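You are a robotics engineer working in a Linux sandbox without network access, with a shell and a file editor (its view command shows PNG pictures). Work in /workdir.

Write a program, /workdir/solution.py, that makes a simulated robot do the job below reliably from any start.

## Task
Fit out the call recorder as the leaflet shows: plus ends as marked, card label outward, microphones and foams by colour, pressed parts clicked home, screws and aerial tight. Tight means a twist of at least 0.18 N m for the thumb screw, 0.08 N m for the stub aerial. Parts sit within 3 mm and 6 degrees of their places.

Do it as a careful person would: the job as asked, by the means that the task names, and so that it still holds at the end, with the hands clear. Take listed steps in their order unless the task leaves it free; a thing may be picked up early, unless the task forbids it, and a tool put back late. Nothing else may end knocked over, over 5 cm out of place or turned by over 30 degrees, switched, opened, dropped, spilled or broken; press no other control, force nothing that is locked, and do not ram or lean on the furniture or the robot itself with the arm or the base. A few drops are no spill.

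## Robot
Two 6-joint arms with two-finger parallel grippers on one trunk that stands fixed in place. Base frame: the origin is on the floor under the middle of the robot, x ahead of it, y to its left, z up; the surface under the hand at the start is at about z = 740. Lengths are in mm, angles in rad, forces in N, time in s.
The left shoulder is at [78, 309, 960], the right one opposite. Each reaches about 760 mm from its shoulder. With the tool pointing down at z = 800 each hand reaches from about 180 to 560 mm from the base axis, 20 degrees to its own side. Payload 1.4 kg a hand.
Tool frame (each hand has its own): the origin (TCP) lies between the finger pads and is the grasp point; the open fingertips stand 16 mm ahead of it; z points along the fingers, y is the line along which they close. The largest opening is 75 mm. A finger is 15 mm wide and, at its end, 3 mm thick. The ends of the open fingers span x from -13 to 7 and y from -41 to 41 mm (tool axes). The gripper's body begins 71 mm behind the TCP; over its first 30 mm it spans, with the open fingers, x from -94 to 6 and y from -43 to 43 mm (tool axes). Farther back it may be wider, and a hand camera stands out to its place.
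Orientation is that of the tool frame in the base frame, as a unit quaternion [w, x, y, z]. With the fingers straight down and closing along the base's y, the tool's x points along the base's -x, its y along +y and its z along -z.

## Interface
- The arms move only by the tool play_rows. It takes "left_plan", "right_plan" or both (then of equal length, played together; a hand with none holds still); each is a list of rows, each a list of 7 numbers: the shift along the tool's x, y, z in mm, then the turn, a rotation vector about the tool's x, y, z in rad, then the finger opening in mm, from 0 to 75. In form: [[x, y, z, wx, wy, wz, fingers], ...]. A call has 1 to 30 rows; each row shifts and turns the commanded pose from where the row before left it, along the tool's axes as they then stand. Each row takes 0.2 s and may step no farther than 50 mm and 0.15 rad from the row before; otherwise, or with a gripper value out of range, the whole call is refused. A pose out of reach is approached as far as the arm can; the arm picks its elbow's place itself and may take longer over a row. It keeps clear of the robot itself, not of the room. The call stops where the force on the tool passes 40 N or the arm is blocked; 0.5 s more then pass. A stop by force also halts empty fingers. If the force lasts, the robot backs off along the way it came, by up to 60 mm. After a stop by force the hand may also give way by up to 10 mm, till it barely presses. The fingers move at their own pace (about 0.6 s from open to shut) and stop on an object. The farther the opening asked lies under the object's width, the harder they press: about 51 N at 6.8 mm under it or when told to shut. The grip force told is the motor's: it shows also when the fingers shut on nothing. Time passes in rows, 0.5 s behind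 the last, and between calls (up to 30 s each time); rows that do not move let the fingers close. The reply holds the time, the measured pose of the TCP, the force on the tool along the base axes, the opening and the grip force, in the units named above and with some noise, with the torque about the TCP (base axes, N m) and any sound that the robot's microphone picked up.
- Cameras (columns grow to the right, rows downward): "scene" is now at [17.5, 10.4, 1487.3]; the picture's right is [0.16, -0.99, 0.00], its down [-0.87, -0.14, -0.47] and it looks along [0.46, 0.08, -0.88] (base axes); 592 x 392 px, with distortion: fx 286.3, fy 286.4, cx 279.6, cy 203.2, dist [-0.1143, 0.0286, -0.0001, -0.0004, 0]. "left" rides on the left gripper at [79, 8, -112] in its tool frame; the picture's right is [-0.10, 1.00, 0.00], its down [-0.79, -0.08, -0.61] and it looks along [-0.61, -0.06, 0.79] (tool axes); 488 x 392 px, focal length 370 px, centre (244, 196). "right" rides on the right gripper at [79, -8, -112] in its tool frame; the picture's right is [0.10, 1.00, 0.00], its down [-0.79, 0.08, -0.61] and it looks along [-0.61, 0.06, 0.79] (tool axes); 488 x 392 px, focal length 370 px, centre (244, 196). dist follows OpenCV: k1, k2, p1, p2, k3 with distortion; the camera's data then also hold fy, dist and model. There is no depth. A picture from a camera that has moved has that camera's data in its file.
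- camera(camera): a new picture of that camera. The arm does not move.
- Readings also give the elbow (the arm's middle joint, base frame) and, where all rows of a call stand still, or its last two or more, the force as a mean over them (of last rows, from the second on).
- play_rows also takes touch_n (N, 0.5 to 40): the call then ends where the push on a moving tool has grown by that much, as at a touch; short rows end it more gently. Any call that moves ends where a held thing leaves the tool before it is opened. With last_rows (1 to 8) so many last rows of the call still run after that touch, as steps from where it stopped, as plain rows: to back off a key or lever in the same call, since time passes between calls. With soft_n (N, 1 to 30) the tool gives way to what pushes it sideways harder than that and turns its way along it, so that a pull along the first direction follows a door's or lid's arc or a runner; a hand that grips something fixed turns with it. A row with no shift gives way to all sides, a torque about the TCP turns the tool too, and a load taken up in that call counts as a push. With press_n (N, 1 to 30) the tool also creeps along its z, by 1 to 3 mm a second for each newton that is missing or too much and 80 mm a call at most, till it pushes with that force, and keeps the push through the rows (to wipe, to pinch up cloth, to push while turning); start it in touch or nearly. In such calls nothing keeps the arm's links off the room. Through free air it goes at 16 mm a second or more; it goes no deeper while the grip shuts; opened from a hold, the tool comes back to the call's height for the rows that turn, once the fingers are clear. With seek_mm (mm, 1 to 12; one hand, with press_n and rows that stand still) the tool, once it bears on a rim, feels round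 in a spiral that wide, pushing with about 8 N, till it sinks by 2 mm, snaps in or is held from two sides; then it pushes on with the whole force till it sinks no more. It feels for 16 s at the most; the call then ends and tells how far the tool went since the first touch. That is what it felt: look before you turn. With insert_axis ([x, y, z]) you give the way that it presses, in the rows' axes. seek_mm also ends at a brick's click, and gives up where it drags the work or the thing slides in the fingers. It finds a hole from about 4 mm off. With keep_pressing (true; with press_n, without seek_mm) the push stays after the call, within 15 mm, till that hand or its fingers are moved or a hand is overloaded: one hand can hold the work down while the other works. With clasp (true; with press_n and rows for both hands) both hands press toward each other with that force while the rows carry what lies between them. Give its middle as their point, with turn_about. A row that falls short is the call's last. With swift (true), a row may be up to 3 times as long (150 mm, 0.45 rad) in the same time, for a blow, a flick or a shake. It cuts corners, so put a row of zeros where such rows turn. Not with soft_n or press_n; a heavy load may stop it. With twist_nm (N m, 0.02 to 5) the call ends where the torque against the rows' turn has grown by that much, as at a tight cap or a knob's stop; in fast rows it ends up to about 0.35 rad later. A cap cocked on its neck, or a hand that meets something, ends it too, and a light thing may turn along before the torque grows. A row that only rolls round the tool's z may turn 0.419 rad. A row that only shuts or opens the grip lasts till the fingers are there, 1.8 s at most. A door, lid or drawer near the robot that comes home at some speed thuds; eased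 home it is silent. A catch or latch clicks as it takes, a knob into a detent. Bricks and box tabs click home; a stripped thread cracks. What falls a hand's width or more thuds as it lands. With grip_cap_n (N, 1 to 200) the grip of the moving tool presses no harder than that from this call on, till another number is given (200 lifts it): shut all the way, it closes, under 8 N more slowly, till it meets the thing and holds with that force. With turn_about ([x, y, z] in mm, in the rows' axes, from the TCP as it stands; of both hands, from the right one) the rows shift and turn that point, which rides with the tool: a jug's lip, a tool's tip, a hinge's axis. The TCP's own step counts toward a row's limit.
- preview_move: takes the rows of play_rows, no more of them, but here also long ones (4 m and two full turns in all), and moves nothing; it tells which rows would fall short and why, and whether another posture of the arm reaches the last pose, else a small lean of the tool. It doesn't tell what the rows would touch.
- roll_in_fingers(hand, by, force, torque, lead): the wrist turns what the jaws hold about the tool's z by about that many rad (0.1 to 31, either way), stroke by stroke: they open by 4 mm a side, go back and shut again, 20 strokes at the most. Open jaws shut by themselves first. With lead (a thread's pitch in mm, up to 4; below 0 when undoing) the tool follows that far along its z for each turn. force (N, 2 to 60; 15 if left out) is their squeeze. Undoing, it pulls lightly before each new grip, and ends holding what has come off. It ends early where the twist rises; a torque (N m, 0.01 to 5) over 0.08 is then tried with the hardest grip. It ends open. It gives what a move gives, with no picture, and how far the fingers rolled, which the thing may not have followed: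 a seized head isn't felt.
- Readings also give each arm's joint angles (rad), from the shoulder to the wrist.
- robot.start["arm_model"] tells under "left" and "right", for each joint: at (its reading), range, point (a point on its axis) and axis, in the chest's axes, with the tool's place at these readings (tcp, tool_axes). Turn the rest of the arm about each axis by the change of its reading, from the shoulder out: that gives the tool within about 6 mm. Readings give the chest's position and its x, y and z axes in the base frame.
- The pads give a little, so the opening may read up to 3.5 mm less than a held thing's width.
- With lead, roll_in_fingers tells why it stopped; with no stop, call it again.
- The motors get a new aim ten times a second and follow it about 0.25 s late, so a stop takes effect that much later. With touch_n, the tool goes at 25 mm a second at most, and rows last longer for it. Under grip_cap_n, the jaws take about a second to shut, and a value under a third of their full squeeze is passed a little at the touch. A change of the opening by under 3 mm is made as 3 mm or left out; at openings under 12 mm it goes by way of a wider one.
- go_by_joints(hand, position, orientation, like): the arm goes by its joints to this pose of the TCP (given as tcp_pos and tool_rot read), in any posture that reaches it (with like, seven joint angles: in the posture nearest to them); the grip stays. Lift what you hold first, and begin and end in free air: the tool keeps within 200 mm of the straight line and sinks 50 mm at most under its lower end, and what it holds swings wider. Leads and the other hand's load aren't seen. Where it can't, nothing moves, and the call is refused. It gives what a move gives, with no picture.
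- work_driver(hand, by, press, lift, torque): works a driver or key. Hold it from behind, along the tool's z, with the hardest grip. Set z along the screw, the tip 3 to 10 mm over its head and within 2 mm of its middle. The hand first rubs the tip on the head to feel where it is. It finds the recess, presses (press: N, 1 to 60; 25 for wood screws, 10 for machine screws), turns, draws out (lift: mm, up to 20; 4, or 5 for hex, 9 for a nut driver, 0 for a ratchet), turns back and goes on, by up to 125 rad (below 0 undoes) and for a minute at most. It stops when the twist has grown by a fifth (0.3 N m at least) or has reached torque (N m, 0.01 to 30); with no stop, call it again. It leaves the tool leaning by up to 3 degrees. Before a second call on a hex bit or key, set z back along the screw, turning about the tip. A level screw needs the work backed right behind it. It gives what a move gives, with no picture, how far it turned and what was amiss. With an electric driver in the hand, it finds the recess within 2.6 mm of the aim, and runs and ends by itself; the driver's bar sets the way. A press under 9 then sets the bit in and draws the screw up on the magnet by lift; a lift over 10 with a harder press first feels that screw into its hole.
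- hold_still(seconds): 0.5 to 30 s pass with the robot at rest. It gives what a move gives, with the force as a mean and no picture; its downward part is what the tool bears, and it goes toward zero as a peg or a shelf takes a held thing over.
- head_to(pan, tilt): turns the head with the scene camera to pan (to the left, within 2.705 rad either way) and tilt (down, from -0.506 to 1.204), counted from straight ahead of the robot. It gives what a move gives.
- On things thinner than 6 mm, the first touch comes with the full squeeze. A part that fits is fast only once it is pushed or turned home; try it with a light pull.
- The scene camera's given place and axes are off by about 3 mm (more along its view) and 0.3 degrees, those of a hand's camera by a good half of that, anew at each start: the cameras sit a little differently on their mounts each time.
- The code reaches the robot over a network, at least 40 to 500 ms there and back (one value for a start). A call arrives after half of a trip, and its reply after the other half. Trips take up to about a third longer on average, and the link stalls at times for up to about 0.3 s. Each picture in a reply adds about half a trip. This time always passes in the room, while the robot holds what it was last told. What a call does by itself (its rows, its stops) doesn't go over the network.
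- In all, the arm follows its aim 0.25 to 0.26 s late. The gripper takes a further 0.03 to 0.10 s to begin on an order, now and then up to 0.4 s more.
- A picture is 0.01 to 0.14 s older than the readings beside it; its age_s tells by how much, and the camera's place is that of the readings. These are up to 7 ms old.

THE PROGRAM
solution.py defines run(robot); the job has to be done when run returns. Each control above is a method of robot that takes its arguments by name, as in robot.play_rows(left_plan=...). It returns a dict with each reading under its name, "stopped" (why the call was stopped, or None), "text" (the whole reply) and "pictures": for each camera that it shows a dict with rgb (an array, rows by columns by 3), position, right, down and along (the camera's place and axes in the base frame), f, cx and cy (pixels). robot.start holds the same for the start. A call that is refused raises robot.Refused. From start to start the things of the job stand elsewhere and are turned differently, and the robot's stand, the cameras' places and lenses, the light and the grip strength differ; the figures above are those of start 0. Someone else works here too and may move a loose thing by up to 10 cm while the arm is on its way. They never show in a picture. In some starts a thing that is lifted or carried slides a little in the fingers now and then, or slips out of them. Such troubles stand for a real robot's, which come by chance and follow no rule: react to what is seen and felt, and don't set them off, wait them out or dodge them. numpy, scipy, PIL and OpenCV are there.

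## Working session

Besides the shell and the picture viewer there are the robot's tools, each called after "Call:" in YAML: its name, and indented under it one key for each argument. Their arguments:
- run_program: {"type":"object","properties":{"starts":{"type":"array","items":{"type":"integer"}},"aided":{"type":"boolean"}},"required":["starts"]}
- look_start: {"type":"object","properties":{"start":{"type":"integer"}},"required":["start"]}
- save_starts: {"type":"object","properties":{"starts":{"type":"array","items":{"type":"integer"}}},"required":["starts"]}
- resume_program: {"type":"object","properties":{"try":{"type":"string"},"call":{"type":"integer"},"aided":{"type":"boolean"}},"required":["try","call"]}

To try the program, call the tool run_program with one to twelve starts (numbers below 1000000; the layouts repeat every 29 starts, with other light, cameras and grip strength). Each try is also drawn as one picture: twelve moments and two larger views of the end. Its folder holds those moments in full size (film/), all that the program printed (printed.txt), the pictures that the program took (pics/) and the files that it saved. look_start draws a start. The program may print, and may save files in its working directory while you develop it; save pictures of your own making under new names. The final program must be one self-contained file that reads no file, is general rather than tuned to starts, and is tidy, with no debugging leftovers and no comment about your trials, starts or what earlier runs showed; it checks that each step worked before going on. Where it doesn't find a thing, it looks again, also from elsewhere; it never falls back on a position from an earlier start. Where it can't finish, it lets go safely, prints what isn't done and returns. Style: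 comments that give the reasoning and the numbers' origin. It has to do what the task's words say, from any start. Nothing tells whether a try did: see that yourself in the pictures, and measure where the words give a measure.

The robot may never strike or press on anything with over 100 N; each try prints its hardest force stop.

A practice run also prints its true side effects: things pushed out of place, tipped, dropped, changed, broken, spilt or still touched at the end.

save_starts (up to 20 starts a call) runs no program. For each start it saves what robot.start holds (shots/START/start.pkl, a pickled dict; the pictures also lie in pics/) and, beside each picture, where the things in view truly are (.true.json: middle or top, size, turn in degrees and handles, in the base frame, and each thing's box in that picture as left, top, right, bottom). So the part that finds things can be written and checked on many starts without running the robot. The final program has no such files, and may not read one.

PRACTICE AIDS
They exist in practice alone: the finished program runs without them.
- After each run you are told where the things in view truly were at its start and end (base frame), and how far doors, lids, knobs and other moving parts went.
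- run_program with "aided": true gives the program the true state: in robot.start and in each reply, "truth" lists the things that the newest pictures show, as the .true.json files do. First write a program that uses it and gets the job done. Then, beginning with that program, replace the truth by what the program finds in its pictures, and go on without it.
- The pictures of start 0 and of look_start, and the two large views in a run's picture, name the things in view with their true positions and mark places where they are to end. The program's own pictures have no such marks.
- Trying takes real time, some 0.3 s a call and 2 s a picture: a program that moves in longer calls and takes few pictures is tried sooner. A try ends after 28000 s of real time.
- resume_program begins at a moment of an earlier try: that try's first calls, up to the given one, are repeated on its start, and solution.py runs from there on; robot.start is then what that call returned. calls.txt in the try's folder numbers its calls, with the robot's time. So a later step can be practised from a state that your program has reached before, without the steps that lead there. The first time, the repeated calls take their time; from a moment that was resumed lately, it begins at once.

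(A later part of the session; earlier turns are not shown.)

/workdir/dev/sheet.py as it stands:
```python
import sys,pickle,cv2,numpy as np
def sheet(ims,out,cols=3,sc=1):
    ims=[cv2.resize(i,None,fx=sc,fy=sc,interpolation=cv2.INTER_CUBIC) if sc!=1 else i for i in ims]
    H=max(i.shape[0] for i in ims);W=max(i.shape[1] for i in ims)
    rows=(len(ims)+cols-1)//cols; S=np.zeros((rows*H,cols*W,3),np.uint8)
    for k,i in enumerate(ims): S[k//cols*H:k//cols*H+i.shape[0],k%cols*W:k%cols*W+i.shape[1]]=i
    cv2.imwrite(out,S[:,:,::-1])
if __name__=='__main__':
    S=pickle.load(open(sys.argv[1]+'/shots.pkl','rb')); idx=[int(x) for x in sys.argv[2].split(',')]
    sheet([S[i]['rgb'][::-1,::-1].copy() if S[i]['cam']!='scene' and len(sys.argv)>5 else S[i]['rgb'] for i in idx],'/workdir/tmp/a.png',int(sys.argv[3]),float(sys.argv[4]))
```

```bash
cd /workdir; cat dev/p6_plan.py dev/p7_hands.py
```

```text
from p5_world import *

# ---------------------------------------------------------------- planning
# The trunk's platform and the head's mast, as the head's camera shows them.
TRUNK = [slab((-200, 170), (-420, 420), (0, 895)), drum(70, (895, 1500))]
HOVER = 45.0        # a hand comes and goes straight down and up over this height


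class Grip:
    """The tool's pose on a thing, the thing's width there, and what speaks against it."""

    def __init__(self, pose, width, cost=0.0, fits=True):
        self.pose, self.width, self.cost = pose, width, cost
        self.fits = fits        # whether the thing can be fitted in this grip, or only moved
        # A thing that points at the hand's camera hides its own tip.
        self.cost += 6 * max(abs(unit(MOUNT["left"][:3, 3] * (1, 0, 1)) @ inv(pose)[:3, 2]) - 0.85, 0)


def grips(point, width, slants, depths=(7,), cost=0.0, across=(0,), fits=True):
    """Grips that close along y (turned by `across` about z) on a point, which then lies
    `depth` ahead of the TCP. The tool comes down -z, slanted about the closing line."""
    return [Grip(shift(point) @ turn(a * Z) @ turn(-np.radians(s) * Y) @ DOWN @ shift(1, 0, -d), width,
                 cost + 0.06 * (d - depths[0]), fits) for a in across for s in slants for d in depths]


def both(*degrees):
    return sorted({s * d for d in degrees for s in (-1, 1)})


STEEP, ANY = both(0, 15, 30, 40), both(0, 15, 30, 45, 55, 65, 75, 90, 110, 130)
FLIPS = (0, np.pi)
GRIPS = {
    CELL: grips((0, 0, 24), 25.4, both(90, 75, 105, 60, 120, 50, 130), (9, 12))
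    + grips((0, 0, 38), 25.4, both(0, 25, 40), fits=False) + grips((0, 0, 10), 25.4, both(180, 155, 140), fits=False)
    + [Grip(shift(0, 0, 24) @ turn(s * HALF * X) @ DOWN @ shift(1, 0, -9), 49, 1.0, False) for s in (-1, 1)],
    CARD: grips((0, 0, 25), 2, STEEP, (10,), across=FLIPS),
    DRIER: grips((0, 0, 22), 18.7, STEEP, (9,)) + grips((0, 0, 18), 18.7, both(45, 50), (11,))
    + grips((0, 0, 15), 18.7, both(65, 90, 115, 135), (11,), fits=False),
    SCREW: grips((0, 0, 39), 25.5, ANY, (8, 12)),
    AERIAL: grips((0, 0, 12), 20.8, ANY, (9, 12)),
    LID: grips((0, 0, 33), 14, STEEP, (10,), across=FLIPS) + grips((0, 0, 33), 70, STEEP, (10,), 1.0, (HALF, -HALF)),
    CASE: [g for x in (-35, 35) for g in grips((x, 58.5, 28), 45, STEEP, (8,), across=FLIPS)]
    + [g for x in (-60, -20, 20, 60) for g in grips((x, -79.6, 20), 2.8, STEEP, (8,), 1.5, FLIPS)]
    + [g for x in (-113.6, 113.6) for y in (-55, 12) for g in grips((x, y, 20), 2.8, STEEP, (8,), 2.0, (HALF, -HALF))]}
for colour in SOCKETS:
    GRIPS[MICROPHONES[colour]] = grips((0, 0, 22), 20.2, ANY, (9, 12)) + grips((0, 0, 48), 15.6, ANY, (9, 12), 0.3)
    GRIPS[FOAMS[colour]] = grips((0, 0, 22), 31.8, ANY, (6,))


class Stance:
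    """One way for an arm to be at a thing in a grip."""

    def __init__(self, arm, grip, tool, swivel, cost):
        self.arm, self.grip, self.tool, self.swivel, self.cost = arm, grip, tool, swivel, cost
        self.opening = 75
        # It comes and goes upward, as far as the fingers' plane allows.
        self.up = unit(Z - tool[:3, 1] * tool[2, 1])

    def raised(self, height):
        return shift(self.up * height) @ self.tool


def level(pose):
    """A round thing's pose, spun so that its y axis is level."""
    return pose if abs(pose[2, 2]) > 0.95 else frame(Z, pose[:3, 2], pose[:3, 3])


class Planner:
    """Chooses grips and ways that the arms can manage without touching anything."""

    def __init__(self, world):
        self.world = world

    def obstacles(self, but=(), arm=None, extra=()):
        """All that stands still; with `arm`, the other arm too."""
        solids = [(b.pose @ pose, half, is_round) for b in self.world.known(but)
                  if not any(b.rides(a) for a in self.world.arms) for pose, half, is_round in b.kind.solids]
        other = arm and self.world.other(arm)
        return Obstacles([*solids, *TRUNK, *extra], other and other.balls(other.q, self.riders(other)))

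    def riders(self, arm):
        """The balls of a hand and of what it holds."""
        return np.vstack([hand_balls(max(arm.width, arm.grip))]
                         + [moved(b.local, b.kind.balls) for b in self.world.things if b.parent is arm])

    def stances(self, arm, body, pose, grip, obstacles, placing=False, swivels=(0,)):
        """The ways to hold a body at `pose` in this grip, best first. A lying
        thing swivels into line as the fingers close on it."""
        kind, out = body.kind, []
        count = kind.turns or 24
        pose = pose if kind.turns else level(pose)
        own = Obstacles([(pose @ p, half, is_round) for p, half, is_round in kind.solids])
        pivot = apply(pose @ grip.pose, (-1, 0, 9))
        for swivel in swivels:
            there = about(pivot, np.r_[0, 0, 0, 0, 0, swivel]) @ pose
            if swivel and obstacles.clearance(moved(there, kind.balls) + (0, 0, 6, 0), table=False) < 0.5:
                continue
            for k in range(count):
                tool = there @ turn(2 * np.pi * k / count * Z) @ grip.pose
                if tool[2, 2] > -0.4 or abs(tool[2, 1]) > 0.55:
                    continue
                stance = Stance(arm, grip, tool, swivel, grip.cost + 3 * abs(swivel) + 3 * abs(tool[2, 1]))
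                low, high = arm.solve(tool), arm.solve(stance.raised(HOVER))
                if low is None or high is None or own.clearance(moved(tool, PALM), table=False) < 4:
                    continue
                costs = []
                for spare in 30 * abs(swivel) + np.array([20, 13, 7]):
                    opening = min(grip.width + spare, 75)
                    room = self.room(arm, stance, low, opening, obstacles)
                    if room > 1.0:
                        costs.append((4 / room + 8 / (opening - grip.width), opening))
                    if room > 5:
                        break
                if costs:
                    cost, stance.opening = min(costs)
                    stance.cost += cost + 0.12 / min(slack(low), slack(high), 0.5) + (2.5 if placing else 1) * (1 + tool[2, 2])
                    out.append(stance)
        return sorted(out, key=lambda s: s.cost)

    def room(self, arm, stance, q, opening, obstacles):
        """The least gap round a hand on its way to a stance, 8 mm at most. The
        body and the links, whose shapes are rougher, need 4 mm more."""
        hand = hand_balls(opening)
        hand[-len(PALM):, 3] += 4
        room = min(obstacles.clearance(moved(stance.tool, hand), far=8), 8)
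        if room > 1:
            balls = [moved(stance.raised(h), hand) for h in (8, 20, HOVER)] + [arm.balls(q, hand[:0])]
            room = min(room, obstacles.clearance(np.vstack(balls), far=8))
        return room

    def takes(self, body, pose=None, arms=None):
        """For each arm and grip, the best stance to take a body from where it lies."""
        pose = body.pose if pose is None else pose
        obstacles, best = self.obstacles([body]), {}
        lying = not body.kind.turns and abs(pose[2, 2]) < 0.5
        for swivels in ((0,), (-0.25, 0.25), (-0.5, 0.5))[:3 if lying else 1]:
            for arm in arms or self.world.arms:
                for grip in GRIPS[body.kind]:
                    if (arm, grip) not in best:
                        for stance in self.stances(arm, body, pose, grip, obstacles, swivels=swivels)[:1]:
                            best[arm, grip] = stance
        return best

    def route(self, arm, goal, room):
        """Joint angles to `goal` that keep `room` mm from everything; None if there is no way."""
        start, obstacles, hand = arm.q, self.obstacles(arm=arm), self.riders(arm)

        def gap_at(q):
            return obstacles.clearance(arm.balls(q, hand), far=room + 1)

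        def lifted(q, height, draw):
            T = arm.frames(q)[-1]
            inward = unit((arm.foot[:3, 3] - T[:3, 3]) * (1, 1, 0))
            up = arm.solve(shift(Z * height + inward * draw) @ T, 0.03) if height else q
            return np.clip(q - (0, height / 450, 0, 0, 0, 0), LOW + 0.05, HIGH - 0.05) if up is None else up

        # Near its ends the way may be as tight as the ends are.
        ends = [(q, min(gap_at(q) - 1.5, room)) for q in (start, goal)]
        for a, b, draw in ((0, 0, 0), (50, 0, 0), (0, 50, 0), (50, 50, 0), (110, 110, 0), (110, 110, 70), (190, 190, 70)):
            corners = [start, lifted(start, a, draw), lifted(goal, b, draw), goal]
            path = []
            for p, q in zip(corners, corners[1:]):
                n = int(np.ceil(np.abs((q - p) * (1.3, 1.3, 1.3, 1, 1, 0.5)).max() / 0.05))
                path += [p + (q - p) * (k + 1) / n for k in range(n)]
            if all(gap_at(q) >= min(least + 60 * norm(q - end) for end, least in ends + [(q, room)]) for q in path):
                return path[::-2][::-1] or [goal]
        return None
from p6_plan import *

# ---------------------------------------------------------------- handling


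class Trouble(Exception):
    """A step did not come off; the robot looks again and tries anew."""


class Hands:
    """Looking for things, taking them and putting them down."""

    def __init__(self, robot):
        self.robot = robot
        self.world = World(robot)
        self.planner = Planner(self.world)
        self.glances = []       # (point, direction) of the looks taken so far
        self.grips = {}         # the grip in which each arm last took something
        for arm in self.world.arms:
            arm.resync()

    # ------------------------------------------------------------ moving
    def park(self, arm):
        """Out to the side, where the head's camera sees past the arm; a full hand stays over the table."""
        place = (300, 500 * arm.side, 920) if self.world.held(arm) else (130, 560 * arm.side, 1010)
        q = angles(inv(arm.stand) @ shift(place) @ turn(arm.side * np.arctan2(abs(place[1]) - 300, place[0] - 60) * Z) @ DOWN)
        if np.abs(arm.q - q)[:3].max() > 0.1:
            self.travel(arm, q, rest=0)

    def go(self, arm, path, rest=2, **options):
        if path is None:
            raise Trouble("there is no way for the arm")
        if not arm.follow(path, rest, **options):
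            raise Trouble(arm.reply["stopped"])

    def travel(self, arm, goal, rest=2):
        """Goes through free air. One arm works at a time."""
        if goal is None:
            raise Trouble("it is out of reach")
        self.go(arm, self.planner.route(arm, goal, 25.0) or self.planner.route(arm, goal, 10.0), rest)
        if rest > 1 and np.abs(arm.q - goal).max() > 0.05:
            log("astray", arm.q - goal)
            if not self.world.held(arm):
                arm.resync()
            self.go(arm, [goal], rest)

    def glide(self, arm, T, step=10.0, rest=2):
        self.go(arm, arm.line(T, step), rest)

    def recover(self):
        """After any trouble: notes what has fallen, and raises the hands clear."""
        for arm in self.world.arms:
            arm.take(self.robot.hold_still(seconds=0.5))
            body = self.world.held(arm)
            if body and not self.gripping(arm, body, self.grips[arm]):
                self.world.lose(body)
                body = None
            arm.load = body.kind.weight if body else 0.0
            if not body and arm.reply[arm.name + "_grip_force"] > 1:
                arm.set_grip(min(arm.width + 10, 75), grip_cap_n=200)
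            rise = TABLE + 130 - arm.pose[2, 3]
            if rise > 0:
                up = Stance(arm, None, arm.pose, 0, 0).raised(min(rise, 60))
                arm.follow(arm.line(up, 8) or [arm.q - (0, 0.1, 0, 0, 0, 0)])

    # ----------------------------------------------------------- looking
    def survey(self):
        """Searches the whole table with the head's camera for the things that are missing."""
        world = self.world
        for arm in world.arms:
            self.park(arm)
        self.robot.head_to(pan=0.0, tilt=HEAD_TILT)
        view = world.look(world.head)
        for body in world.known([world.leaflet]):
            if body.kind.big:
                world.sight(view, body, enough=0.4)
        world.search(view, [b for b in world.things if not b.known and b is not world.card])
        log("survey", view)
        if world.card.unseen is None and world.board.known:
            # The card is too small for this camera, but its holder is at one end of the board.
            clues = Clues(view, world.items(), 1)
            maps, near = clues.maps(CARD), np.c_[square(5) * 3, np.zeros(25)]
            world.board.local = max((world.board.pose @ turn(a * Z) for a in FLIPS), key=lambda T: clues.weigh(
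                CARD, maps, T, apply(T @ HOLDER, CARD.middle) + near)[0].max())
            world.card.put(world.board.pose @ HOLDER, np.r_[1, 1, 0.5, 0.02, 0.02, 0.02], world.board)
        for body in world.things:
            if body.unseen is None:
                body.unseen = np.ones(len(world.spots), bool)

    def inspect(self, point):
        """Looks at a point from 340 mm with a hand's camera, from a new side each time."""
        world, options = self.world, []
        for arm in [a for a in world.arms if world.held(a)] or world.arms:
            ray = arm.mount[:3, :3] @ unit((0, -0.18, 1))       # the fingers hide the picture's lower half
            radial = turn(np.arctan2(*(point - arm.foot[:3, 3])[1::-1]) * Z)
            obstacles, hand = self.planner.obstacles(), self.planner.riders(arm)
            for tilt in (-0.35, 0, 0.3, 0.6):
                for spin in (0, -0.9, 0.9, -1.7, 1.7):
                    R = radial @ turn(-tilt * Y) @ turn(spin * Z) @ DOWN
                    way = apply(R, ray)
                    q = arm.solve(shift(point - apply(R, arm.mount[:3, 3]) - 340 * way) @ R, 0.15)
                    if q is not None and obstacles.clearance(arm.balls(q, hand), far=41) > 40:
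                        stale = sum(max(0.7 - norm(way - w), 0) for p, w in self.glances if norm(p - point) < 60)
                        options.append((2 * way[2] + 2 * stale + 0.15 * norm(q - arm.q), len(options), arm, q, way))
        if not options:
            raise Trouble("there is no place to look from")
        _, _, arm, q, way = min(options)
        self.glances.append((point, way))
        self.park(world.other(arm))
        if not world.held(arm):
            arm.grip = 75
        self.travel(arm, q)
        view = world.look(arm)
        world.review(view)
        log("inspect", arm.name, point, "doubt:", [b.name for b in world.things if not b.sure], view)

    def locate(self):
        """Makes sure of all things: first where each is thought to be, then where
        it was last, then by the head's camera, and at last all over the table."""
        world, looks, surveys = self.world, {}, 0
        while True:
            doubtful = [b for b in world.things if not b.sure and b is not world.leaflet]
            body = next((b for b in doubtful if b.known), None) or next((b for b in doubtful if b.unseen.any()), None)
            if body is None:
                return
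            looks[body] = looks.get(body, 0) + 1
            if body.known and looks[body] % 4 == 0:
                world.lose(body)
            elif body.known or (looks[body] == 1 and norm(body.centre) > 100):
                self.inspect(np.r_[body.centre[:2], np.clip(body.centre[2], TABLE, TABLE + 50)])
            elif surveys < 2:
                surveys += 1
                self.survey()
            else:
                left = np.flatnonzero(body.unseen)
                k = left[np.linalg.norm(world.spots[left] - body.centre, axis=1).argmin()]
                body.unseen[k] = False
                self.inspect(world.spots[k])

    def look(self, arm, *bodies, slid=4.0):
        """Takes a picture, and measures the large things and `bodies` in it. A body that
        should show well and doesn't is in doubt. Returns which of them were found."""
        world = self.world
        view = world.look(arm)
        shares, found = world.shares(view), {}
        for body in world.known([world.leaflet]):
            if body in bodies:
                found[body] = world.sight(view, body, slid if shares[body] > 0.1 and not body.fitted else 0)
                body.sure &= bool(found[body] or body.fitted or body.parent is arm or shares[body] < 0.3)
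            elif body.kind.big and shares[body] > 0.05:
                world.sight(view, body, enough=0.45)
        log("look", arm.name, [(b.name, round(found.get(b, -1), 2), round(shares.get(b, -1), 2)) for b in bodies], view)
        return [bool(found.get(b)) for b in bodies]

    # ------------------------------------------------------------ taking
    def follow_up(self, body, stance):
        """The stance like this one, now that the body's pose is known better."""
        swivels = (0, -0.25, 0.25, -0.5, 0.5) if stance.swivel else (0,)
        stances = self.planner.stances(stance.arm, body, body.pose, stance.grip, self.planner.obstacles([body]), swivels=swivels)
        if not stances:
            raise Trouble("there is no room for the hand")
        return min(stances, key=lambda s: s.cost + 4 * norm(gap(s.tool, stance.tool)[3:]))

    def approach(self, body, stance):
        """Brings the open fingers round a body, looking twice on the way."""
        arm, tip = stance.arm, np.array([0, 0, 12.0])
        self.park(self.world.other(arm))
        arm.grip = 75
        self.travel(arm, arm.solve(stance.raised(HOVER)))
        self.look(arm, body)
        if not body.sure:
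            raise Trouble(f"the {body.name} is not where it was")
        stance = self.follow_up(body, stance)
        arm.grip = stance.opening
        if norm(gap(arm.pose, stance.raised(HOVER)) * (1, 1, 1, 60, 60, 60)) > 12:
            self.travel(arm, arm.solve(stance.raised(HOVER)), rest=1)
        self.glide(arm, stance.raised(24))
        self.look(arm, body)
        body.sure = True
        stance = self.follow_up(body, stance)
        for height, step, tries in ((13, 5, 3), (0, 4, 2)):
            self.glide(arm, stance.raised(height), step)
            arm.trim(tip, lambda: np.r_[(apply(stance.raised(height), tip) - apply(arm.pose, tip))[:2], 0], (1.3, 1), tries)
        high = (arm.pose - stance.tool)[2, 3]
        if high > 1.5:
            arm.dip(tip, high - 0.5)
        log("at grip", gap(stance.tool, arm.pose))
        return stance

    def gripping(self, arm, body, grip):
        if body.kind in FOAMS.values():
            return arm.reply[arm.name + "_grip_force"] > 1.5
        return grip.width - 5 < arm.width < grip.width + 3 and arm.width > 0.4 and arm.reply[arm.name + "_grip_force"] > 5

    def take(self, body, stance):
        stance = self.approach(body, stance)
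        arm = stance.arm
        # A foam is only dented a little, so that its bore stays open.
        arm.set_grip(stance.grip.width - 7 if body.kind in FOAMS.values() else 0, grip_cap_n=200)
        log("shut", arm.width, arm.reply[arm.name + "_grip_force"])
        if not self.gripping(arm, body, stance.grip):
            body.sure = False
            raise Trouble(f"the fingers shut to {arm.width:.1f} mm on the {body.name}")
        local = inv(arm.pose) @ body.pose
        if not body.kind.big:
            # The pads have turned and centred it between them.
            due = inv(stance.grip.pose)
            axis = due[:3, 2] if abs(due[1, 2]) > 0.9 else local[:3, 2] * (1, 0, 1)
            pivot = apply(stance.grip.pose, (-1, 0, 9)) * Z
            local = frame(due[:3, 0], axis, apply(local, pivot) * (1, 0, 1)) @ shift(-pivot)
        body.put(arm.pose @ local, self.world.freedom(body, True) * (1.5, 10, 1, 3, 1.5, 1.5), arm)
        self.grips[arm] = stance.grip
        return stance

    def lift(self, stance):
        arm = stance.arm
        body = self.world.held(arm)
        arm.load, arm.load_at = body.kind.weight, apply(body.local, body.kind.middle)
        self.glide(arm, stance.raised(HOVER), 6, 1)
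        log("lifted", gap(stance.raised(HOVER), arm.pose))

    def placing(self, arm, goals):
        """The best stance to put the held body at one of the goals, as it now lies in the hand."""
        body = self.world.held(arm)
        grip, obstacles = Grip(inv(body.local), self.grips[arm].width), self.planner.obstacles([body])
        stances = [s for goal in goals for s in self.planner.stances(arm, body, goal, grip, obstacles, placing=True)]
        return min(stances, key=lambda s: s.cost, default=None)

    def let_go(self, arm, opening, parent=None):
        """Opens, draws back and looks how the body has come to rest."""
        body = self.world.held(arm)
        if arm.load:
            arm.load = 0.0
            self.go(arm, [arm.q])
        pose = body.pose
        arm.set_grip(opening)
        body.put(pose, np.zeros(6), parent)
        self.world.belief.loosen(body.slot, self.world.freedom(body) * 2 + (0, 0, 1.5, 0.01, 0.01, 0))
        self.draw_back(arm, body)

    def draw_back(self, arm, body):
        stance = Stance(arm, None, arm.pose, 0, 0)
        for height in (HOVER, 25):
            path = arm.line(stance.raised(height), 7)
            if path:
                break
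        self.go(arm, path, 0)
        arm.grip = 75
        self.go(arm, path[-1:], 3)
        body.sure = self.look(arm, *[b for b in (body.parent, body) if b])[-1]

    def set_down(self, arm, goal):
        """Puts the held body on the table."""
        body, stance = self.world.held(arm), self.placing(arm, [goal])
        if stance is None:
            raise Trouble(f"the {body.name} can't be put there")
        there = stance.tool @ body.local
        self.travel(arm, arm.solve(stance.raised(HOVER)))
        self.look(arm, body)
        stance.tool = there @ inv(body.local)
        self.glide(arm, stance.raised(10), 8, 1)
        self.glide(arm, stance.raised(-1), 3)
        log("down", gap(stance.tool, arm.pose), arm.reply[arm.name + "_force"])
        high = (arm.pose - stance.tool)[2, 3]
        if high > 1.5:
            arm.dip(body.local[:3, 3], high)
        self.let_go(arm, stance.opening)
```

```bash
cd /workdir; cat dev/p8_job.py; cat dev/hx.py dev/drv1.py
```

```text
from p7_hands import *

# --------------------------------------------------------------------- job


class Place:
    """Where a part goes on its host. It first meets the host `entry` mm over that
    place, and comes to rest at most `loose` mm over it till it is pressed or turned."""

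    def __init__(self, name, parts, host, local, entry, loose, push=0.0, clicks=False, torque=0.0):
        self.name, self.parts, self.host, self.local = name, parts, host, local
        self.entry, self.loose, self.push, self.clicks, self.torque = entry, loose, push, clicks, torque
        self.kind, self.part = parts[0].kind, None      # part: the one that is fitted here
        self.lead = self.kind.middle if self.kind is CELL else np.zeros(3)      # the point that is aimed
        self.misses = 0

    @property
    def pose(self):
        return self.host.pose @ self.local

    def goals(self):
        """Both ends of the drier are alike."""
        flips = (0, np.pi) if self.kind is DRIER else (0,)
        return [self.pose @ about(self.kind.middle, np.r_[0, 0, 0, a, 0, 0]) for a in flips]

    def miss(self, part):
        """How far a part is from here sideways and upward, and by what angle."""
        way = part.centre - apply(self.pose, self.kind.middle)
        turned = [norm(gap(goal @ turn(2 * np.pi * k / self.kind.turns * Z), part.pose)[3:]) for goal in self.goals()
                  for k in range(self.kind.turns)] or [np.arccos(min(goal[:3, 2] @ part.pose[:3, 2], 1)) for goal in self.goals()]
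        return norm(way[:2]), way[2], min(turned)

    def holds(self, part):
        """Whether a part rests in the mouth of this place."""
        aside, high, angle = self.miss(part)
        if self.kind.big:
            return aside < 2.5 and high < self.loose + 2 and angle < 0.04
        return aside < 3 + 20 * angle and -4 < high < self.loose + 3 and angle < 0.25


class Job(Hands):
    """Fits out the recorder."""

    def __init__(self, robot):
        super().__init__(robot)
        w = self.world
        # In the leaflet's order. 25 N is the most that a push fit takes.
        self.places = [Place("cell", w.cells, w.case, shift(*xy, 22) @ turn(HALF * Y) @ shift(-CELL.middle), 16, 8, 30, True)
                       for xy in CRADLES]
        self.places += [Place("card", [w.card], w.case, shift(*SLOT, FLOOR), 14, 2, 30, True),
                        Place("drier", [w.drier], w.case, shift(*RING, FLOOR), 9, 1, 8),
                        Place("lid", [w.lid], w.case, shift(0, BOSSES[0][1], RIM - 6), 7, 3, 30)]
        self.places += [Place("thumb screw", w.screws, w.lid, shift(x, 0, 0), 23, 6, torque=0.18) for x, _ in BOSSES]
        self.places += [Place("aerial", [w.aerial], w.case, shift(*STUD, DECK), 9, 3.5, torque=0.08)]
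        self.places += [Place(c + " microphone", [w.microphones[c]], w.case, shift(*xy, DECK - 12), 12, 5, 30, True)
                        for c, xy in SOCKETS.items()]
        self.places += [Place(c + " foam", [w.foams[c]], w.case, shift(*xy, 60), 33, 20, 10) for c, xy in SOCKETS.items()]

    # ---------------------------------------------------------- planning
    def puts(self, part, goals, keys):
        """Of the (arm, grip) in `keys`, those that can put a part at a goal, with their costs."""
        obstacles, out = self.planner.obstacles([part]), {}
        for arm, grip in keys:
            costs = [s.cost for goal in goals for s in self.planner.stances(arm, part, goal, grip, obstacles, placing=True)]
            if costs:
                out[arm, grip] = min(costs)
        return out

    def direct(self, part, place, takes):
        """(cost, stance) of the best way to take a part and fit it in one go, or None."""
        puts = self.puts(part, place.goals(), [key for key in takes if key[1].fits])
        return min(((takes[key].cost + cost, takes[key]) for key, cost in puts.items()), key=lambda t: t[0], default=None)

    def stops(self, part, avoid=()):
        """Poses on the table where a part may be laid down for a while, best first."""
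        world, kind = self.world, part.kind
        obstacles = self.planner.obstacles([part], extra=avoid)
        tilt, height = kind.rests[0]
        spots = np.mgrid[260:560:30, -420:421:30, 0:1].reshape(3, -1).T + (0, 0, TABLE + height)
        reach = min(kind.size, 60)
        room = obstacles.distances(np.c_[spots, np.full(len(spots), reach)], far=60, table=False)
        room = np.minimum(room, world.inside(spots) - reach - 15)
        far = np.max([np.linalg.norm((spots - arm.foot[:3, 3])[:, :2], axis=1) for arm in world.arms], 0)
        cost = np.maximum(far - 480, 0) / 60 + 30 / np.maximum(room, 1)
        for k in np.argsort(cost):
            if room[k] > 12:
                for yaw in np.arange(0, 2 * np.pi / max(kind.turns, 1), np.pi / 4) if tilt or kind.turns else [0]:
                    pose = shift(spots[k]) @ turn(yaw * Z) @ turn(tilt * Y) @ shift(-kind.middle)
                    balls = moved(pose, kind.balls)
                    if not kind.big or min(obstacles.clearance(balls, table=False), world.inside(balls).min()) > 15:
                        yield cost[k], pose

    def relay(self, part, takes, place=None, avoid=()):
        """Lays a part down elsewhere, if can be where it can then be taken straight to its place."""
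        planner, obstacles = self.planner, self.planner.obstacles([part])
        ends = self.puts(part, place.goals(), [(a, g) for a in self.world.arms for g in GRIPS[part.kind] if g.fits]) if place else {}
        starts, options = sorted(takes, key=lambda key: takes[key].cost), []
        for k, (cost, pose) in enumerate(self.stops(part, avoid)):
            if k > 400 or sum(o[0] < 100 for o in options) > 12:
                break
            onward = min((s.cost + ends[a, g] for a, g in sorted(ends, key=ends.get)[:14]
                          for s in planner.stances(a, part, pose, g, obstacles)[:1]), default=100 * bool(place))
            if onward < 100 or len(options) < 3:
                for key in starts[:14]:
                    for put in self.puts(part, [pose], [key]).values():
                        options.append((cost + takes[key].cost + put + onward, takes[key], pose))
                        break
                    else:
                        continue
                    break
        if not options:
            raise Trouble(f"there is nowhere to put the {part.name}")
        _, stance, pose = min(options, key=lambda o: o[0])
        log("relay", part.name, stance.arm.name, round(_, 1), pose[:3, 3], pose[:3, 2])
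        self.lift(self.take(part, stance))
        self.set_down(stance.arm, pose)

    def put_aside(self, arm):
        """Lays down whatever a hand holds."""
        body = self.world.held(arm)
        for _, pose in self.stops(body):
            if self.placing(arm, [pose]):
                return self.set_down(arm, pose)
        raise Trouble(f"there is nowhere to put the {body.name}")

    # ------------------------------------------------------------ the case
    def awkwardness(self, pose):
        """What speaks against working on the case at this pose: each place has to be
        in reach of an upright hand, best of the one on whose side its part lies."""
        world, cost = self.world, 0.0
        feet = np.array([arm.foot[:2, 3] for arm in world.arms])
        for place in self.places:
            if place.part is None:
                local = place.local if place.host is world.case else self.places[6].local @ place.local
                far = np.linalg.norm(apply(pose @ local, place.lead)[:2] - feet, axis=1)
                near = np.linalg.norm(np.mean([p.centre[:2] for p in place.parts], 0) - feet, axis=1).argmin()
                limit = 470 if place.torque else 490
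                cost += max(far.min() - limit, 0) / 3 + np.clip(far[near] - limit, 0, 60) / 150
        return cost

    def place_case(self):
        """One step toward having the case within reach. Returns whether it is there."""
        world, planner, case = self.world, self.planner, self.world.case
        small = [b for b in world.known() if not b.kind.big and not b.rides(case) and b.parent is None]
        large = planner.obstacles([case] + small + [b for b in world.known() if b.rides(case)])
        corners = np.array([(x, y, 0) for x in (-115, 115) for y in (-81, 81)])
        rim = np.array([(*(a + (b - a) * t)[:2], 8, 3) for a, b in zip(corners[[0, 1, 3, 2]], corners[[1, 3, 2, 0]])
                        for t in np.arange(0, 1, 0.1)])

        def outlook(pose):
            own = Obstacles([slab((-115, 115), (-81, 81), (0, 60))])
            blocking = [b for b in small if own.clearance(moved(inv(pose) @ b.pose, b.kind.balls), table=False) < 22]
            return self.awkwardness(pose), large.clearance(moved(pose, rim), far=70, table=False), blocking

        options = []
        for x, y, yaw in np.mgrid[310:480:20, -200:201:25, 0:6.28:np.pi / 12].reshape(3, -1).T:
            pose = shift(x, y, TABLE) @ turn(yaw * Z)
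            if world.inside(apply(pose, corners)).min() > 8 and self.awkwardness(pose) < 5:
                cost, room, blocking = outlook(pose)
                if room > 14:
                    options.append((cost + 20 / room + 1.2 * len(blocking) + 1, len(options), pose, blocking))
        staying = self.awkwardness(case.pose)
        log("case: staying", staying, "best", [round(o[0], 1) for o in sorted(options)[:3]])
        if not options or staying < min(options)[0] + 0.5:
            return True
        takes, best = planner.takes(case), None
        for cost, _, pose, blocking in sorted(options)[:150]:
            if best and cost > best[0] - 1.5:
                break
            obstacles = planner.obstacles([case] + blocking)
            for (arm, grip), take in sorted(takes.items(), key=lambda t: t[1].cost)[:12]:
                for put in planner.stances(arm, case, pose, grip, obstacles, placing=True)[:1]:
                    total = cost + 0.4 * (take.cost + put.cost)
                    if best is None or total < best[0]:
                        best = total, take, pose, blocking
        if best is None:
            raise Trouble("the case can't be moved")
        _, take, pose, blocking = best
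        log("case to", pose[:2, 3], yaw_of(pose), take.arm.name, take.grip.width, take.tool[:3, 2], [b.name for b in blocking])
        if blocking:
            self.relay(blocking[0], planner.takes(blocking[0]), avoid=[(pose @ shift(0, 0, 25), np.array([125, 91, 25]), False)])
        else:
            self.lift(self.take(case, take))
            self.set_down(take.arm, pose)
        return False

    # ------------------------------------------------------------- fitting
    def seat(self, arm, place):
        """Lowers the held part into the mouth of its place. Returns the stance."""
        world, part, stance = self.world, self.world.held(arm), self.placing(arm, place.goals())
        if stance is None:
            place.misses += 3
            raise Trouble(f"the {part.name} lies badly in the hand")
        spin = inv(place.pose) @ stance.tool @ part.local
        hosts = [world.case] + [place.host] * (place.host is not world.case)

        def tool(height):
            return shift(0, 0, height) @ place.pose @ spin @ inv(part.local)

        def way():
            return apply(place.pose @ spin, lead) - apply(part.pose, lead)

        def error():
            # The hand will sink on an arc round the shoulder, which is to pass through the mouth.
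            e = way() - arm.arc(apply(part.local, lead))[0] * max(-way()[2] - place.entry + 1, 0)
            axis = 2 if part.kind is CELL else 0
            yaw = np.cross(part.pose[:3, axis], (place.pose @ spin)[:3, axis])[2] * (part.kind.turns > 0 or part.kind is CELL)
            log("  err", e[:2], round(yaw, 3), "h", round(-way()[2], 1))
            return np.r_[e[:2], yaw]

        lead = apply(inv(spin), place.lead)
        self.travel(arm, arm.solve(tool(place.entry + 30)))
        self.look(arm, *hosts, part)
        if not world.case.sure:
            raise Trouble("the case is not where it was")
        self.glide(arm, tool(place.entry + 13), 8, 0)
        self.glide(arm, tool(place.entry + 5), 3)
        self.look(arm, *hosts, part, slid=1.5)
        log("in hand", gap(inv(self.grips[arm].pose), part.local), errs(world, [*hosts, part]))
        tip = apply(part.local, lead)
        arm.trim(tip, error, (0.5, 0.006 if part.kind.big else 0.02))
        arm.dip(tip, -way()[2] - place.entry + 2.5)
        log("dipped", -way(), arm.reply[arm.name + "_force"])
        heights = np.arange(-way()[2] - 3, place.loose - 6, -3)
        for height in heights[::-3][::-1]:
            self.glide(arm, tool(height), 3, 1)
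            log("glided", round(height, 1), -way(), arm.reply[arm.name + "_force"])
            if -way()[2] > height + 6:
                break
        if -way()[2] > place.loose + 2.5:
            place.misses += 1
            raise Trouble(f"the {part.name} stuck {-way()[2]:.0f} mm over its place")
        return stance

    def press(self, arm, place):
        """Pushes the held part down, harder and harder till it clicks."""
        part = self.world.held(arm)
        tip, q = apply(part.local, place.lead), arm.q.copy()
        for force in np.linspace(0, place.push, 2 + int(place.push / 8))[1:]:
            arm.bear(tip, q, force + np.array([-5, -3, -1, 0, 0]))
            log("bear", force, place.miss(part), arm.reply[arm.name + "_force"], arm.reply["stopped"])
            if arm.reply["stopped"] or ("snap" in arm.heard and not part.kind.big):
                break
        arm.bear(tip, q, force * np.array([0.6, 0.3, 0, 0]))
        log("eased", place.miss(part))

    def tighten(self, part, place, stance):
        """Turns a screw or the aerial clockwise, stroke by stroke, till it is tight."""
        arm, grip, tip = stance.arm, stance.grip, np.array([-1, 0, 9.0])
        obstacles = self.planner.obstacles([part])
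        axis = shift(*place.pose[:2, 3], place.pose[2, 3] + np.clip(place.miss(part)[1], 0, place.loose))
        stances = sorted(self.planner.stances(arm, part, axis, grip, obstacles), key=lambda s: -arm.solve(s.tool)[5])
        runs = np.split(stances, [k + 1 for k, (a, b) in enumerate(zip(stances, stances[1:]))
                                  if norm(gap(a.tool, b.tool)[3:]) > 0.3])
        run = max(runs, key=len)
        if len(run) < 4:
            raise Trouble("there is no room to turn the hand")
        first = self.approach(part, run[0])
        span = (len(run) - 1) * np.pi / 12
        log("stroke", span, arm.q)
        axis = shift(*part.centre[:2], part.centre[2] - part.kind.middle[2])
        spin = frame(run[0].tool[:3, 0], run[0].tool[:3, 2], apply(axis, grip.pose[:3, 3] * Z) + run[0].tool[:3, 0])
        for stroke in range(12):
            poses = [spin @ about(tip, np.r_[0, 0, 0, 0, 0, a]) for a in np.arange(0, span, 0.115)]
            path = [q for q in (arm.solve(T, 0.02) for T in poses) if q is not None]
            if stroke:
                self.go(arm, path[::-1])
                arm.trim(tip, lambda: np.r_[(apply(spin, tip) - apply(arm.pose, tip))[:2], 0], (1.0, 1), 3)
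            arm.set_grip(0, grip_cap_n=self.squeeze)
            log("shut", arm.width, arm.reply[arm.name + "_grip_force"], gap(spin, arm.pose))
            arm.load, arm.load_at = -3.0, tip
            tight = False
            for k in range(0, len(path), 6):
                arm.follow(path[k:k + 6], 0)
                twist = arm.reply[arm.name + "_torque"][2]
                log(" turn", k, gap(poses[min(k + 5, len(poses) - 1)], arm.pose), arm.reply[arm.name + "_force"], arm.reply[arm.name + "_torque"], round(arm.aim[5] - arm.q[5], 3), arm.width)
                if abs(twist) > place.torque * 1.5 + 0.08:
                    tight = True
                    break
            arm.load = 0.0
            arm.follow([arm.q], 1)
            arm.set_grip(grip.width + 16, grip_cap_n=200)
            self.world.look(arm)
            log("truth", truth_line(part))
            if tight:
                break
        self.draw_back(arm, part)
        return tight

    squeeze = 25

    def advance(self, place):
        """One step toward having a part fitted at this place."""
        world = self.world
        arm = next((a for a in world.arms if world.held(a)), None)
        if arm and (place.misses >= 3 or world.held(arm) not in place.parts):
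            place.misses = 0
            return self.put_aside(arm)
        self.locate()
        parts = [p for p in place.parts if p.known and not p.fitted]
        if not parts:
            raise Trouble(f"no {place.name} is to be seen")
        part = world.held(arm) if arm else next((p for p in parts if place.holds(p)), None)
        if part and not arm:
            upright = [s for s in self.planner.takes(part).values() if s.tool[2, 2] < -0.96 and s.grip.fits]
            if not upright:
                raise Trouble(f"the hand can't stand over the {part.name}")
            stance = min(upright, key=lambda s: s.cost - 30 * s.tool[2, 2] ** 2 + 0.01 * norm((part.centre - s.arm.foot[:3, 3])[:2]))
            if place.torque:
                return self.check(part, place, self.tighten(part, place, stance))
            stance = self.take(part, stance)
            arm, arm.heard = stance.arm, ""
        else:
            if not arm:
                takes = {p: self.planner.takes(p) for p in parts}
                plans = [(*plan, p) for p in parts for plan in [self.direct(p, place, takes[p])] if plan]
                if not plans:
                    part = max(parts, key=lambda p: len(takes[p]))
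                    if not takes[part]:
                        raise Trouble(f"the {part.name} can't be taken")
                    return self.relay(part, takes[part], place)
                cost, stance, part = min(plans, key=lambda plan: plan[0])
                log("=====", place.name, part.name, stance.arm.name, round(cost, 1), stance.tool[:3, 2])
                self.lift(self.take(part, stance))
                arm = stance.arm
            arm.heard = ""
            stance = self.seat(arm, place)
            if place.torque or arm.pose[2, 2] > -0.95:
                return self.let_go(arm, stance.opening, place.host)
        arm.load = 0.0
        self.press(arm, place)
        clicked = "snap" in arm.heard
        if not clicked and place.miss(part)[1] > 3.5:
            place.misses += 1
            raise Trouble(f"the {part.name} won't go home")
        self.let_go(arm, stance.opening, place.host)
        self.check(part, place, clicked or not place.clicks)

    def check(self, part, place, felt):
        """Counts a part as fitted if it both felt and looks so."""
        aside, high, angle = place.miss(part)
        log("check", part.name, felt, part.sure, np.array([aside, high, angle]), truth_line(part), truth_line(self.world.case))
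        if felt and aside < 3 and abs(high) < 3 and angle < 0.12:
            turned = part.kind.big and part.pose[:3, 0] @ place.pose[:3, 0] < 0
            part.put(part.pose if part.kind.big else place.pose, np.repeat([0.3, 0.002], 3), place.host)
            part.sure = part.fitted = True
            place.part = part

    def persist(self, step, tries):
        """Repeats a step till it tells that it is done."""
        for _ in range(tries):
            try:
                if step():
                    return True
            except Trouble as trouble:
                print("Trying again:", trouble)
                self.recover()
        return False

    def work(self):
        self.survey()
        self.persist(lambda: self.locate() or self.place_case(), 10)
        for place in self.places:
            if not self.persist(lambda: self.advance(place) or place.part, 8):
                print("Not done:", place.name)
        for arm in self.world.arms:
            self.park(arm)
"""dev harness: logging, overlays, recording"""
import pickle,sys,os,time,traceback
import p8_job
from p8_job import *
from tw import draw,truth_of,NAMES
np.set_printoptions(precision=2,suppress=True,linewidth=200)
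class Rec:
    def __init__(s,robot): s.r=robot;s.start=robot.start;s.Refused=robot.Refused;s.n=0;s.t=robot.start.get('t',0);s.truth=robot.start.get('truth');s.calls=[];s.pic=None
    def __getattr__(s,name):
        def f(**k):
            out=getattr(s.r,name)(**k);s.n+=1;s.t=out.get('t',s.t)
            if out.get('truth'): s.truth=out['truth']
            if name=='camera': s.pic=out['pictures'][k['camera']]
            txt=out.get('text','')
            for line in txt.split('\n'):
                if any(w in line.lower() for w in('sound','heard','click','thud','stopped','crack')) and 'stopped: None' not in line: log('   >>',line[:300])
            return out
        return f
G={}
def log(*a):
    R=G['R'];a=list(a)
    for k,x in enumerate(a):
        if isinstance(x,View):
            os.makedirs('ov',exist_ok=True);name=f'ov/{R.n:04d}.jpg';a[k]=name
            cv2.imwrite(name,draw(G['w'],x,2)[:,:,::-1],[cv2.IMWRITE_JPEG_QUALITY,85])
            w=G['w'];pickle.dump(dict(raw=x.raw.astype(np.uint8),gain=w.gains[x.carrier],f=x.f,centre=x.centre,pose=x.pose,cam=x.carrier.name,widths=[m.width for m in w.arms],mounts=[m.mount for m in w.arms],things={b.name:b.pose for b in w.known()},truth=R.truth),open(name[:-3]+'pkl','wb'))
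    print(f'[{R.n} {R.t:.0f}]',*a,flush=True)
def attach(robot,cls):
    R=G['R']=Rec(robot)
    for m in list(sys.modules.values()):
        if getattr(m,'__name__','').startswith('p') and getattr(m,'__file__','') and '/workdir/dev' in m.__file__ and hasattr(m,'log'): m.log=log;m.errs=errs;m.truth_line=truth_line
    h=cls(R);G['w']=h.world;return h
def errs(w,bodies=None):
    T=G['R'].truth or []
    return ' '.join(f"{b.name}:{(b.centre-t['centre']).round(1)}" for b in bodies or w.known() for t in [truth_of(b,T)] if t)
def truth_line(b):
    t=truth_of(b,G['R'].truth or [])
    return t and f"{t['centre']} yaw {t['yaw']} tilt {t['tilt']}"
import sys; sys.path.insert(0,'/workdir/dev')
from hx import *
def run(robot):
    h=attach(robot,Job);w=h.world
    h.survey();log('survey',errs(w))
    h.persist(lambda: h.locate() or h.place_case(), 10)
    log('located',errs(w))
    for place in h.places[6:]:
        if not h.persist(lambda: h.advance(place) or place.part, 5): print("Not done:", place.name)
    for arm in w.arms: h.park(arm)
```

```bash
cd /workdir; ls start0/pics runs | head -80; ls tmp | head -100; cat dev/tw.py; cat dev/ov.py
```

```text
runs:
002_start1
004_start4
005_start4
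006_start4
007_start15
007_start23
008_start16
009_start29
009_start32
009_start34
009_start36
009_start38
009_start41
009_start43
009_start46
009_start49
009_start52
009_start54
009_start56
010_start32
011_start34
011_start41
012_start36
012_start46
013_start30
013_start43
013_start45
013_start55
014_start30
014_start43
014_start45
014_start55
015_start43
016_start43
017_start30
017_start43
017_start45
017_start55

start0/pics:
000_left.json
000_left.png
000_right.json
000_right.png
000_scene.json
000_scene.png
a.png
an1.py
b.png
ba.pkl
ba.py
cal1.py
cal2.pkl
cal2.py
cal3.pkl
cal3.py
cal4.pkl
cal4.py
crop.py
f1.py
f2.py
f_left.png
f_right.png
fing.py
kin0.py
kin1.py
kin2.py
m1.py
m2.py
m3.py
m4.py
maps.py
ortho.py
s1.png
s2.png
s3.png
sheet0.png
sheet1.png
sheet2.png
sheet3.png
sheet4.png
sim.py
survey.py
t1.py
t2.py
t3.py
t4.py
t5.py
t6.py
tri.py
truth9.pkl
"""dev: offline tests of the world on saved pictures"""
import pickle,sys,time,glob
from p5_world import *
from sheet import sheet
np.set_printoptions(precision=2,suppress=True,linewidth=170)
NAMES={'case':'recorder case','lid':'recorder lid','block':'drilled block','board':'cell board','cell':'recorder cell','screw':'thumb screw','aerial':'stub aerial','card':'memory card','drier':'drier canister','red foam':'red foam windshield','yellow foam':'yellow foam windshield','red microphone':'red microphone','yellow microphone':'yellow microphone'}
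def truth_of(b,truth):
    n=NAMES.get(b.name) or NAMES.get(b.name.split()[0])
    c=[t for t in truth if t['name']==n]
    return min(c,key=lambda t:norm(b.centre-t['centre'])) if c else None
class Fake:
    def __init__(s,start): s.start=start
def setq(w,P):
    for a in w.arms: a.q=a.motors=P['q'][a.name].copy();a.width=P['width'][a.name]
def draw(w,view,sc=2,bodies=None,gamma=.8):
    im=cv2.resize((255*np.clip(view.rgb/230,0,1)**gamma).astype(np.uint8),None,fx=sc,fy=sc,interpolation=cv2.INTER_CUBIC)
    w.aim_view(view)
    for b in bodies or w.known():
        o=Outline(view,[(b.kind.mesh,b.pose)]+w.items([b]),0)
        if not o.count: continue
        o.search(3);ww=o.match(np.zeros(o.count),.8)[1]
        for uv,k in zip(o.uv,ww):
            u,v=np.rint((uv+.5)*sc-.5).astype(int); im[max(v,0):v+1+(sc>2),max(u,0):u+1+(sc>2)]=(0,255,255) if k>.5 else (255,0,255)
    return im
"""usage: ov.py run n1,n2,.. [cols] [scale] [crop x0,y0,x1,y1 in 2x px]"""
import sys,cv2,glob,os
from sheet import sheet
run=glob.glob('/workdir/runs/'+sys.argv[1]+'*')[0];ims=[]
have=[int(os.path.basename(p)[:4]) for p in glob.glob(run+'/ov/*.jpg')]
for n in sys.argv[2].split(','):
    n=min(have,key=lambda k:abs(k-int(n)))
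    im=cv2.imread(f'{run}/ov/{n:04d}.jpg')[:,:,::-1].copy()
    if len(sys.argv)>5: a,b,c,d=map(int,sys.argv[5].split(','));im=im[b:d,a:c].copy()
    cv2.putText(im,str(n),(4,22),0,.8,(255,255,255),2);ims.append(im)
sheet(ims,'/workdir/tmp/a.png',int(sys.argv[3]) if len(sys.argv)>3 else 3,float(sys.argv[4]) if len(sys.argv)>4 else .6)
```

View /workdir/start0/pics/000_scene.png

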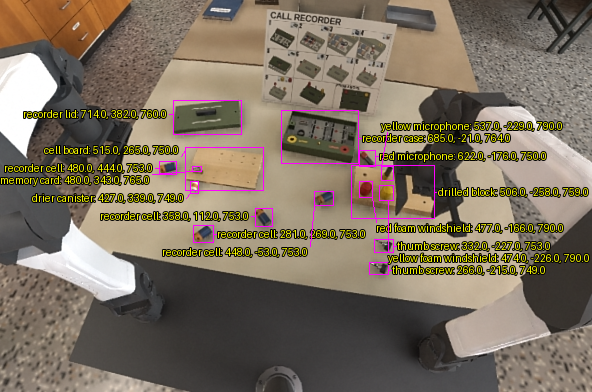

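```bash
cd /workdir; for d in runs/002* runs/004* runs/005* runs/006* runs/008*; do echo $d; ls $d $d/pics | tr '\n' ' ' | cut -c1-900; echo; done; cat dev/sheet.py
```

```text
runs/002_start1
runs/002_start1: pics  runs/002_start1/pics: 000_left.json 000_left.png 000_right.json 000_right.png 000_scene.json 000_scene.png 

runs/004_start4
runs/004_start4: calls.txt film film.png pics printed.txt solution.py  runs/004_start4/pics: 000_left.json 000_left.png 000_right.json 000_right.png 000_scene.json 000_scene.png 002_right.json 002_right.png 

runs/005_start4
runs/005_start4: calls.txt film film.png pics printed.txt shots.pkl solution.py  runs/005_start4/pics: 000_left.json 000_left.png 000_right.json 000_right.png 000_scene.json 000_scene.png 007_right.json 007_right.png 009_right.json 009_right.png 013_right.json 013_right.png 015_right.json 015_right.png 018_right.json 018_right.png 020_right.json 020_right.png 023_right.json 023_right.png 025_right.json 025_right.png 029_left.json 029_left.png 032_left.json 032_left.png 035_left.json 035_left.png 038_left.json 038_left.png 040_left.json 040_left.png 041_scene.json 041_scene.png 

runs/006_start4
runs/006_start4: calls.txt film film.png log.pkl pics printed.txt solution.py  runs/006_start4/pics: 000_left.json 000_left.png 000_right.json 000_right.png 000_scene.json 000_scene.png 

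runs/008_start16
runs/008_start16: calls.txt film film.png pics printed.txt shots.pkl solution.py  runs/008_start16/pics: 000_left.json 000_left.png 000_right.json 000_right.png 000_scene.json 000_scene.png 006_scene.json 006_scene.png 021_left.json 021_left.png 038_left.json 038_left.png 054_left.json 054_left.png 070_left.json 070_left.png 073_left.json 073_left.png 076_left.json 076_left.png 079_left.json 079_left.png 081_left.json 081_left.png 084_left.json 084_left.png 086_left.json 086_left.png 090_left.json 090_left.png 093_left.json 093_left.png 095_left.json 095_left.png 098_left.json 098_left.png 100_left.json 100_left.png 103_left.json 103_left.png 107_left.json 107_left.png 109_left.json 109_left.png 112_left.json 112_left.png 114_left.json 114_left.png 116_left.json 116_left.png 119_left.json 119_left.png 138_right.json 138_right.png 154_right.json 154_right.png 174_right.json 174_right.png 

import sys,pickle,cv2,numpy as np
def sheet(ims,out,cols=3,sc=1):
    ims=[cv2.resize(i,None,fx=sc,fy=sc,interpolation=cv2.INTER_CUBIC) if sc!=1 else i for i in ims]
    H=max(i.shape[0] for i in ims);W=max(i.shape[1] for i in ims)
    rows=(len(ims)+cols-1)//cols; S=np.zeros((rows*H,cols*W,3),np.uint8)
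    for k,i in enumerate(ims): S[k//cols*H:k//cols*H+i.shape[0],k%cols*W:k%cols*W+i.shape[1]]=i
    cv2.imwrite(out,S[:,:,::-1])
if __name__=='__main__':
    S=pickle.load(open(sys.argv[1]+'/shots.pkl','rb')); idx=[int(x) for x in sys.argv[2].split(',')]
    sheet([S[i]['rgb'][::-1,::-1].copy() if S[i]['cam']!='scene' and len(sys.argv)>5 else S[i]['rgb'] for i in idx],'/workdir/tmp/a.png',int(sys.argv[3]),float(sys.argv[4]))
```

```bash
cd /workdir; python -c "
import cv2,glob,sys
sys.path.insert(0,'dev')
from sheet import sheet
ims=[cv2.imread(p)[:,:,::-1] for p in sorted(glob.glob('runs/005_start4/pics/0[0-3]*.png'))[3:]]
sheet(ims,'tmp/a.png',5,.5)"
```

```text
(no output)
```

View /workdir/tmp/a.png

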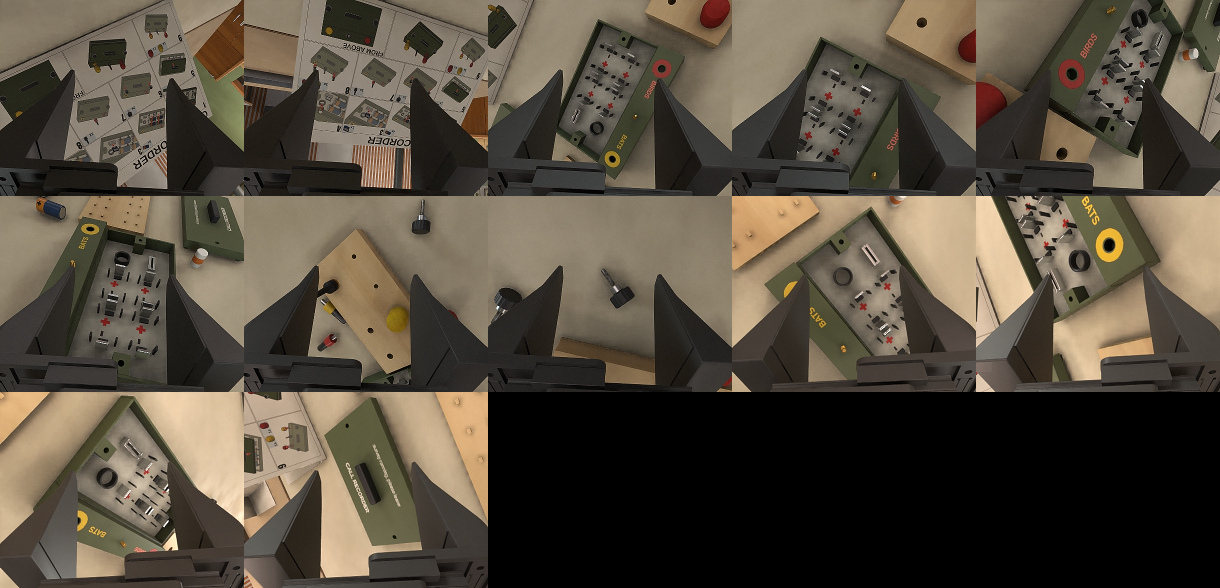

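```bash
cd /workdir; python -c "
import cv2,glob,sys,numpy as np
sys.path.insert(0,'dev')
from sheet import sheet
a=cv2.imread('runs/005_start4/pics/007_right.png')[::-1,::-1,::-1];b=cv2.imread('runs/005_start4/pics/009_right.png')[::-1,::-1,::-1]
g=lambda x:(255*np.clip(x/170.,0,1)**.8).astype(np.uint8)
sheet([g(a[150:392,60:360]),g(b[150:392,60:360])],'tmp/a.png',2,2.6)"
```

```text
(no output)
```

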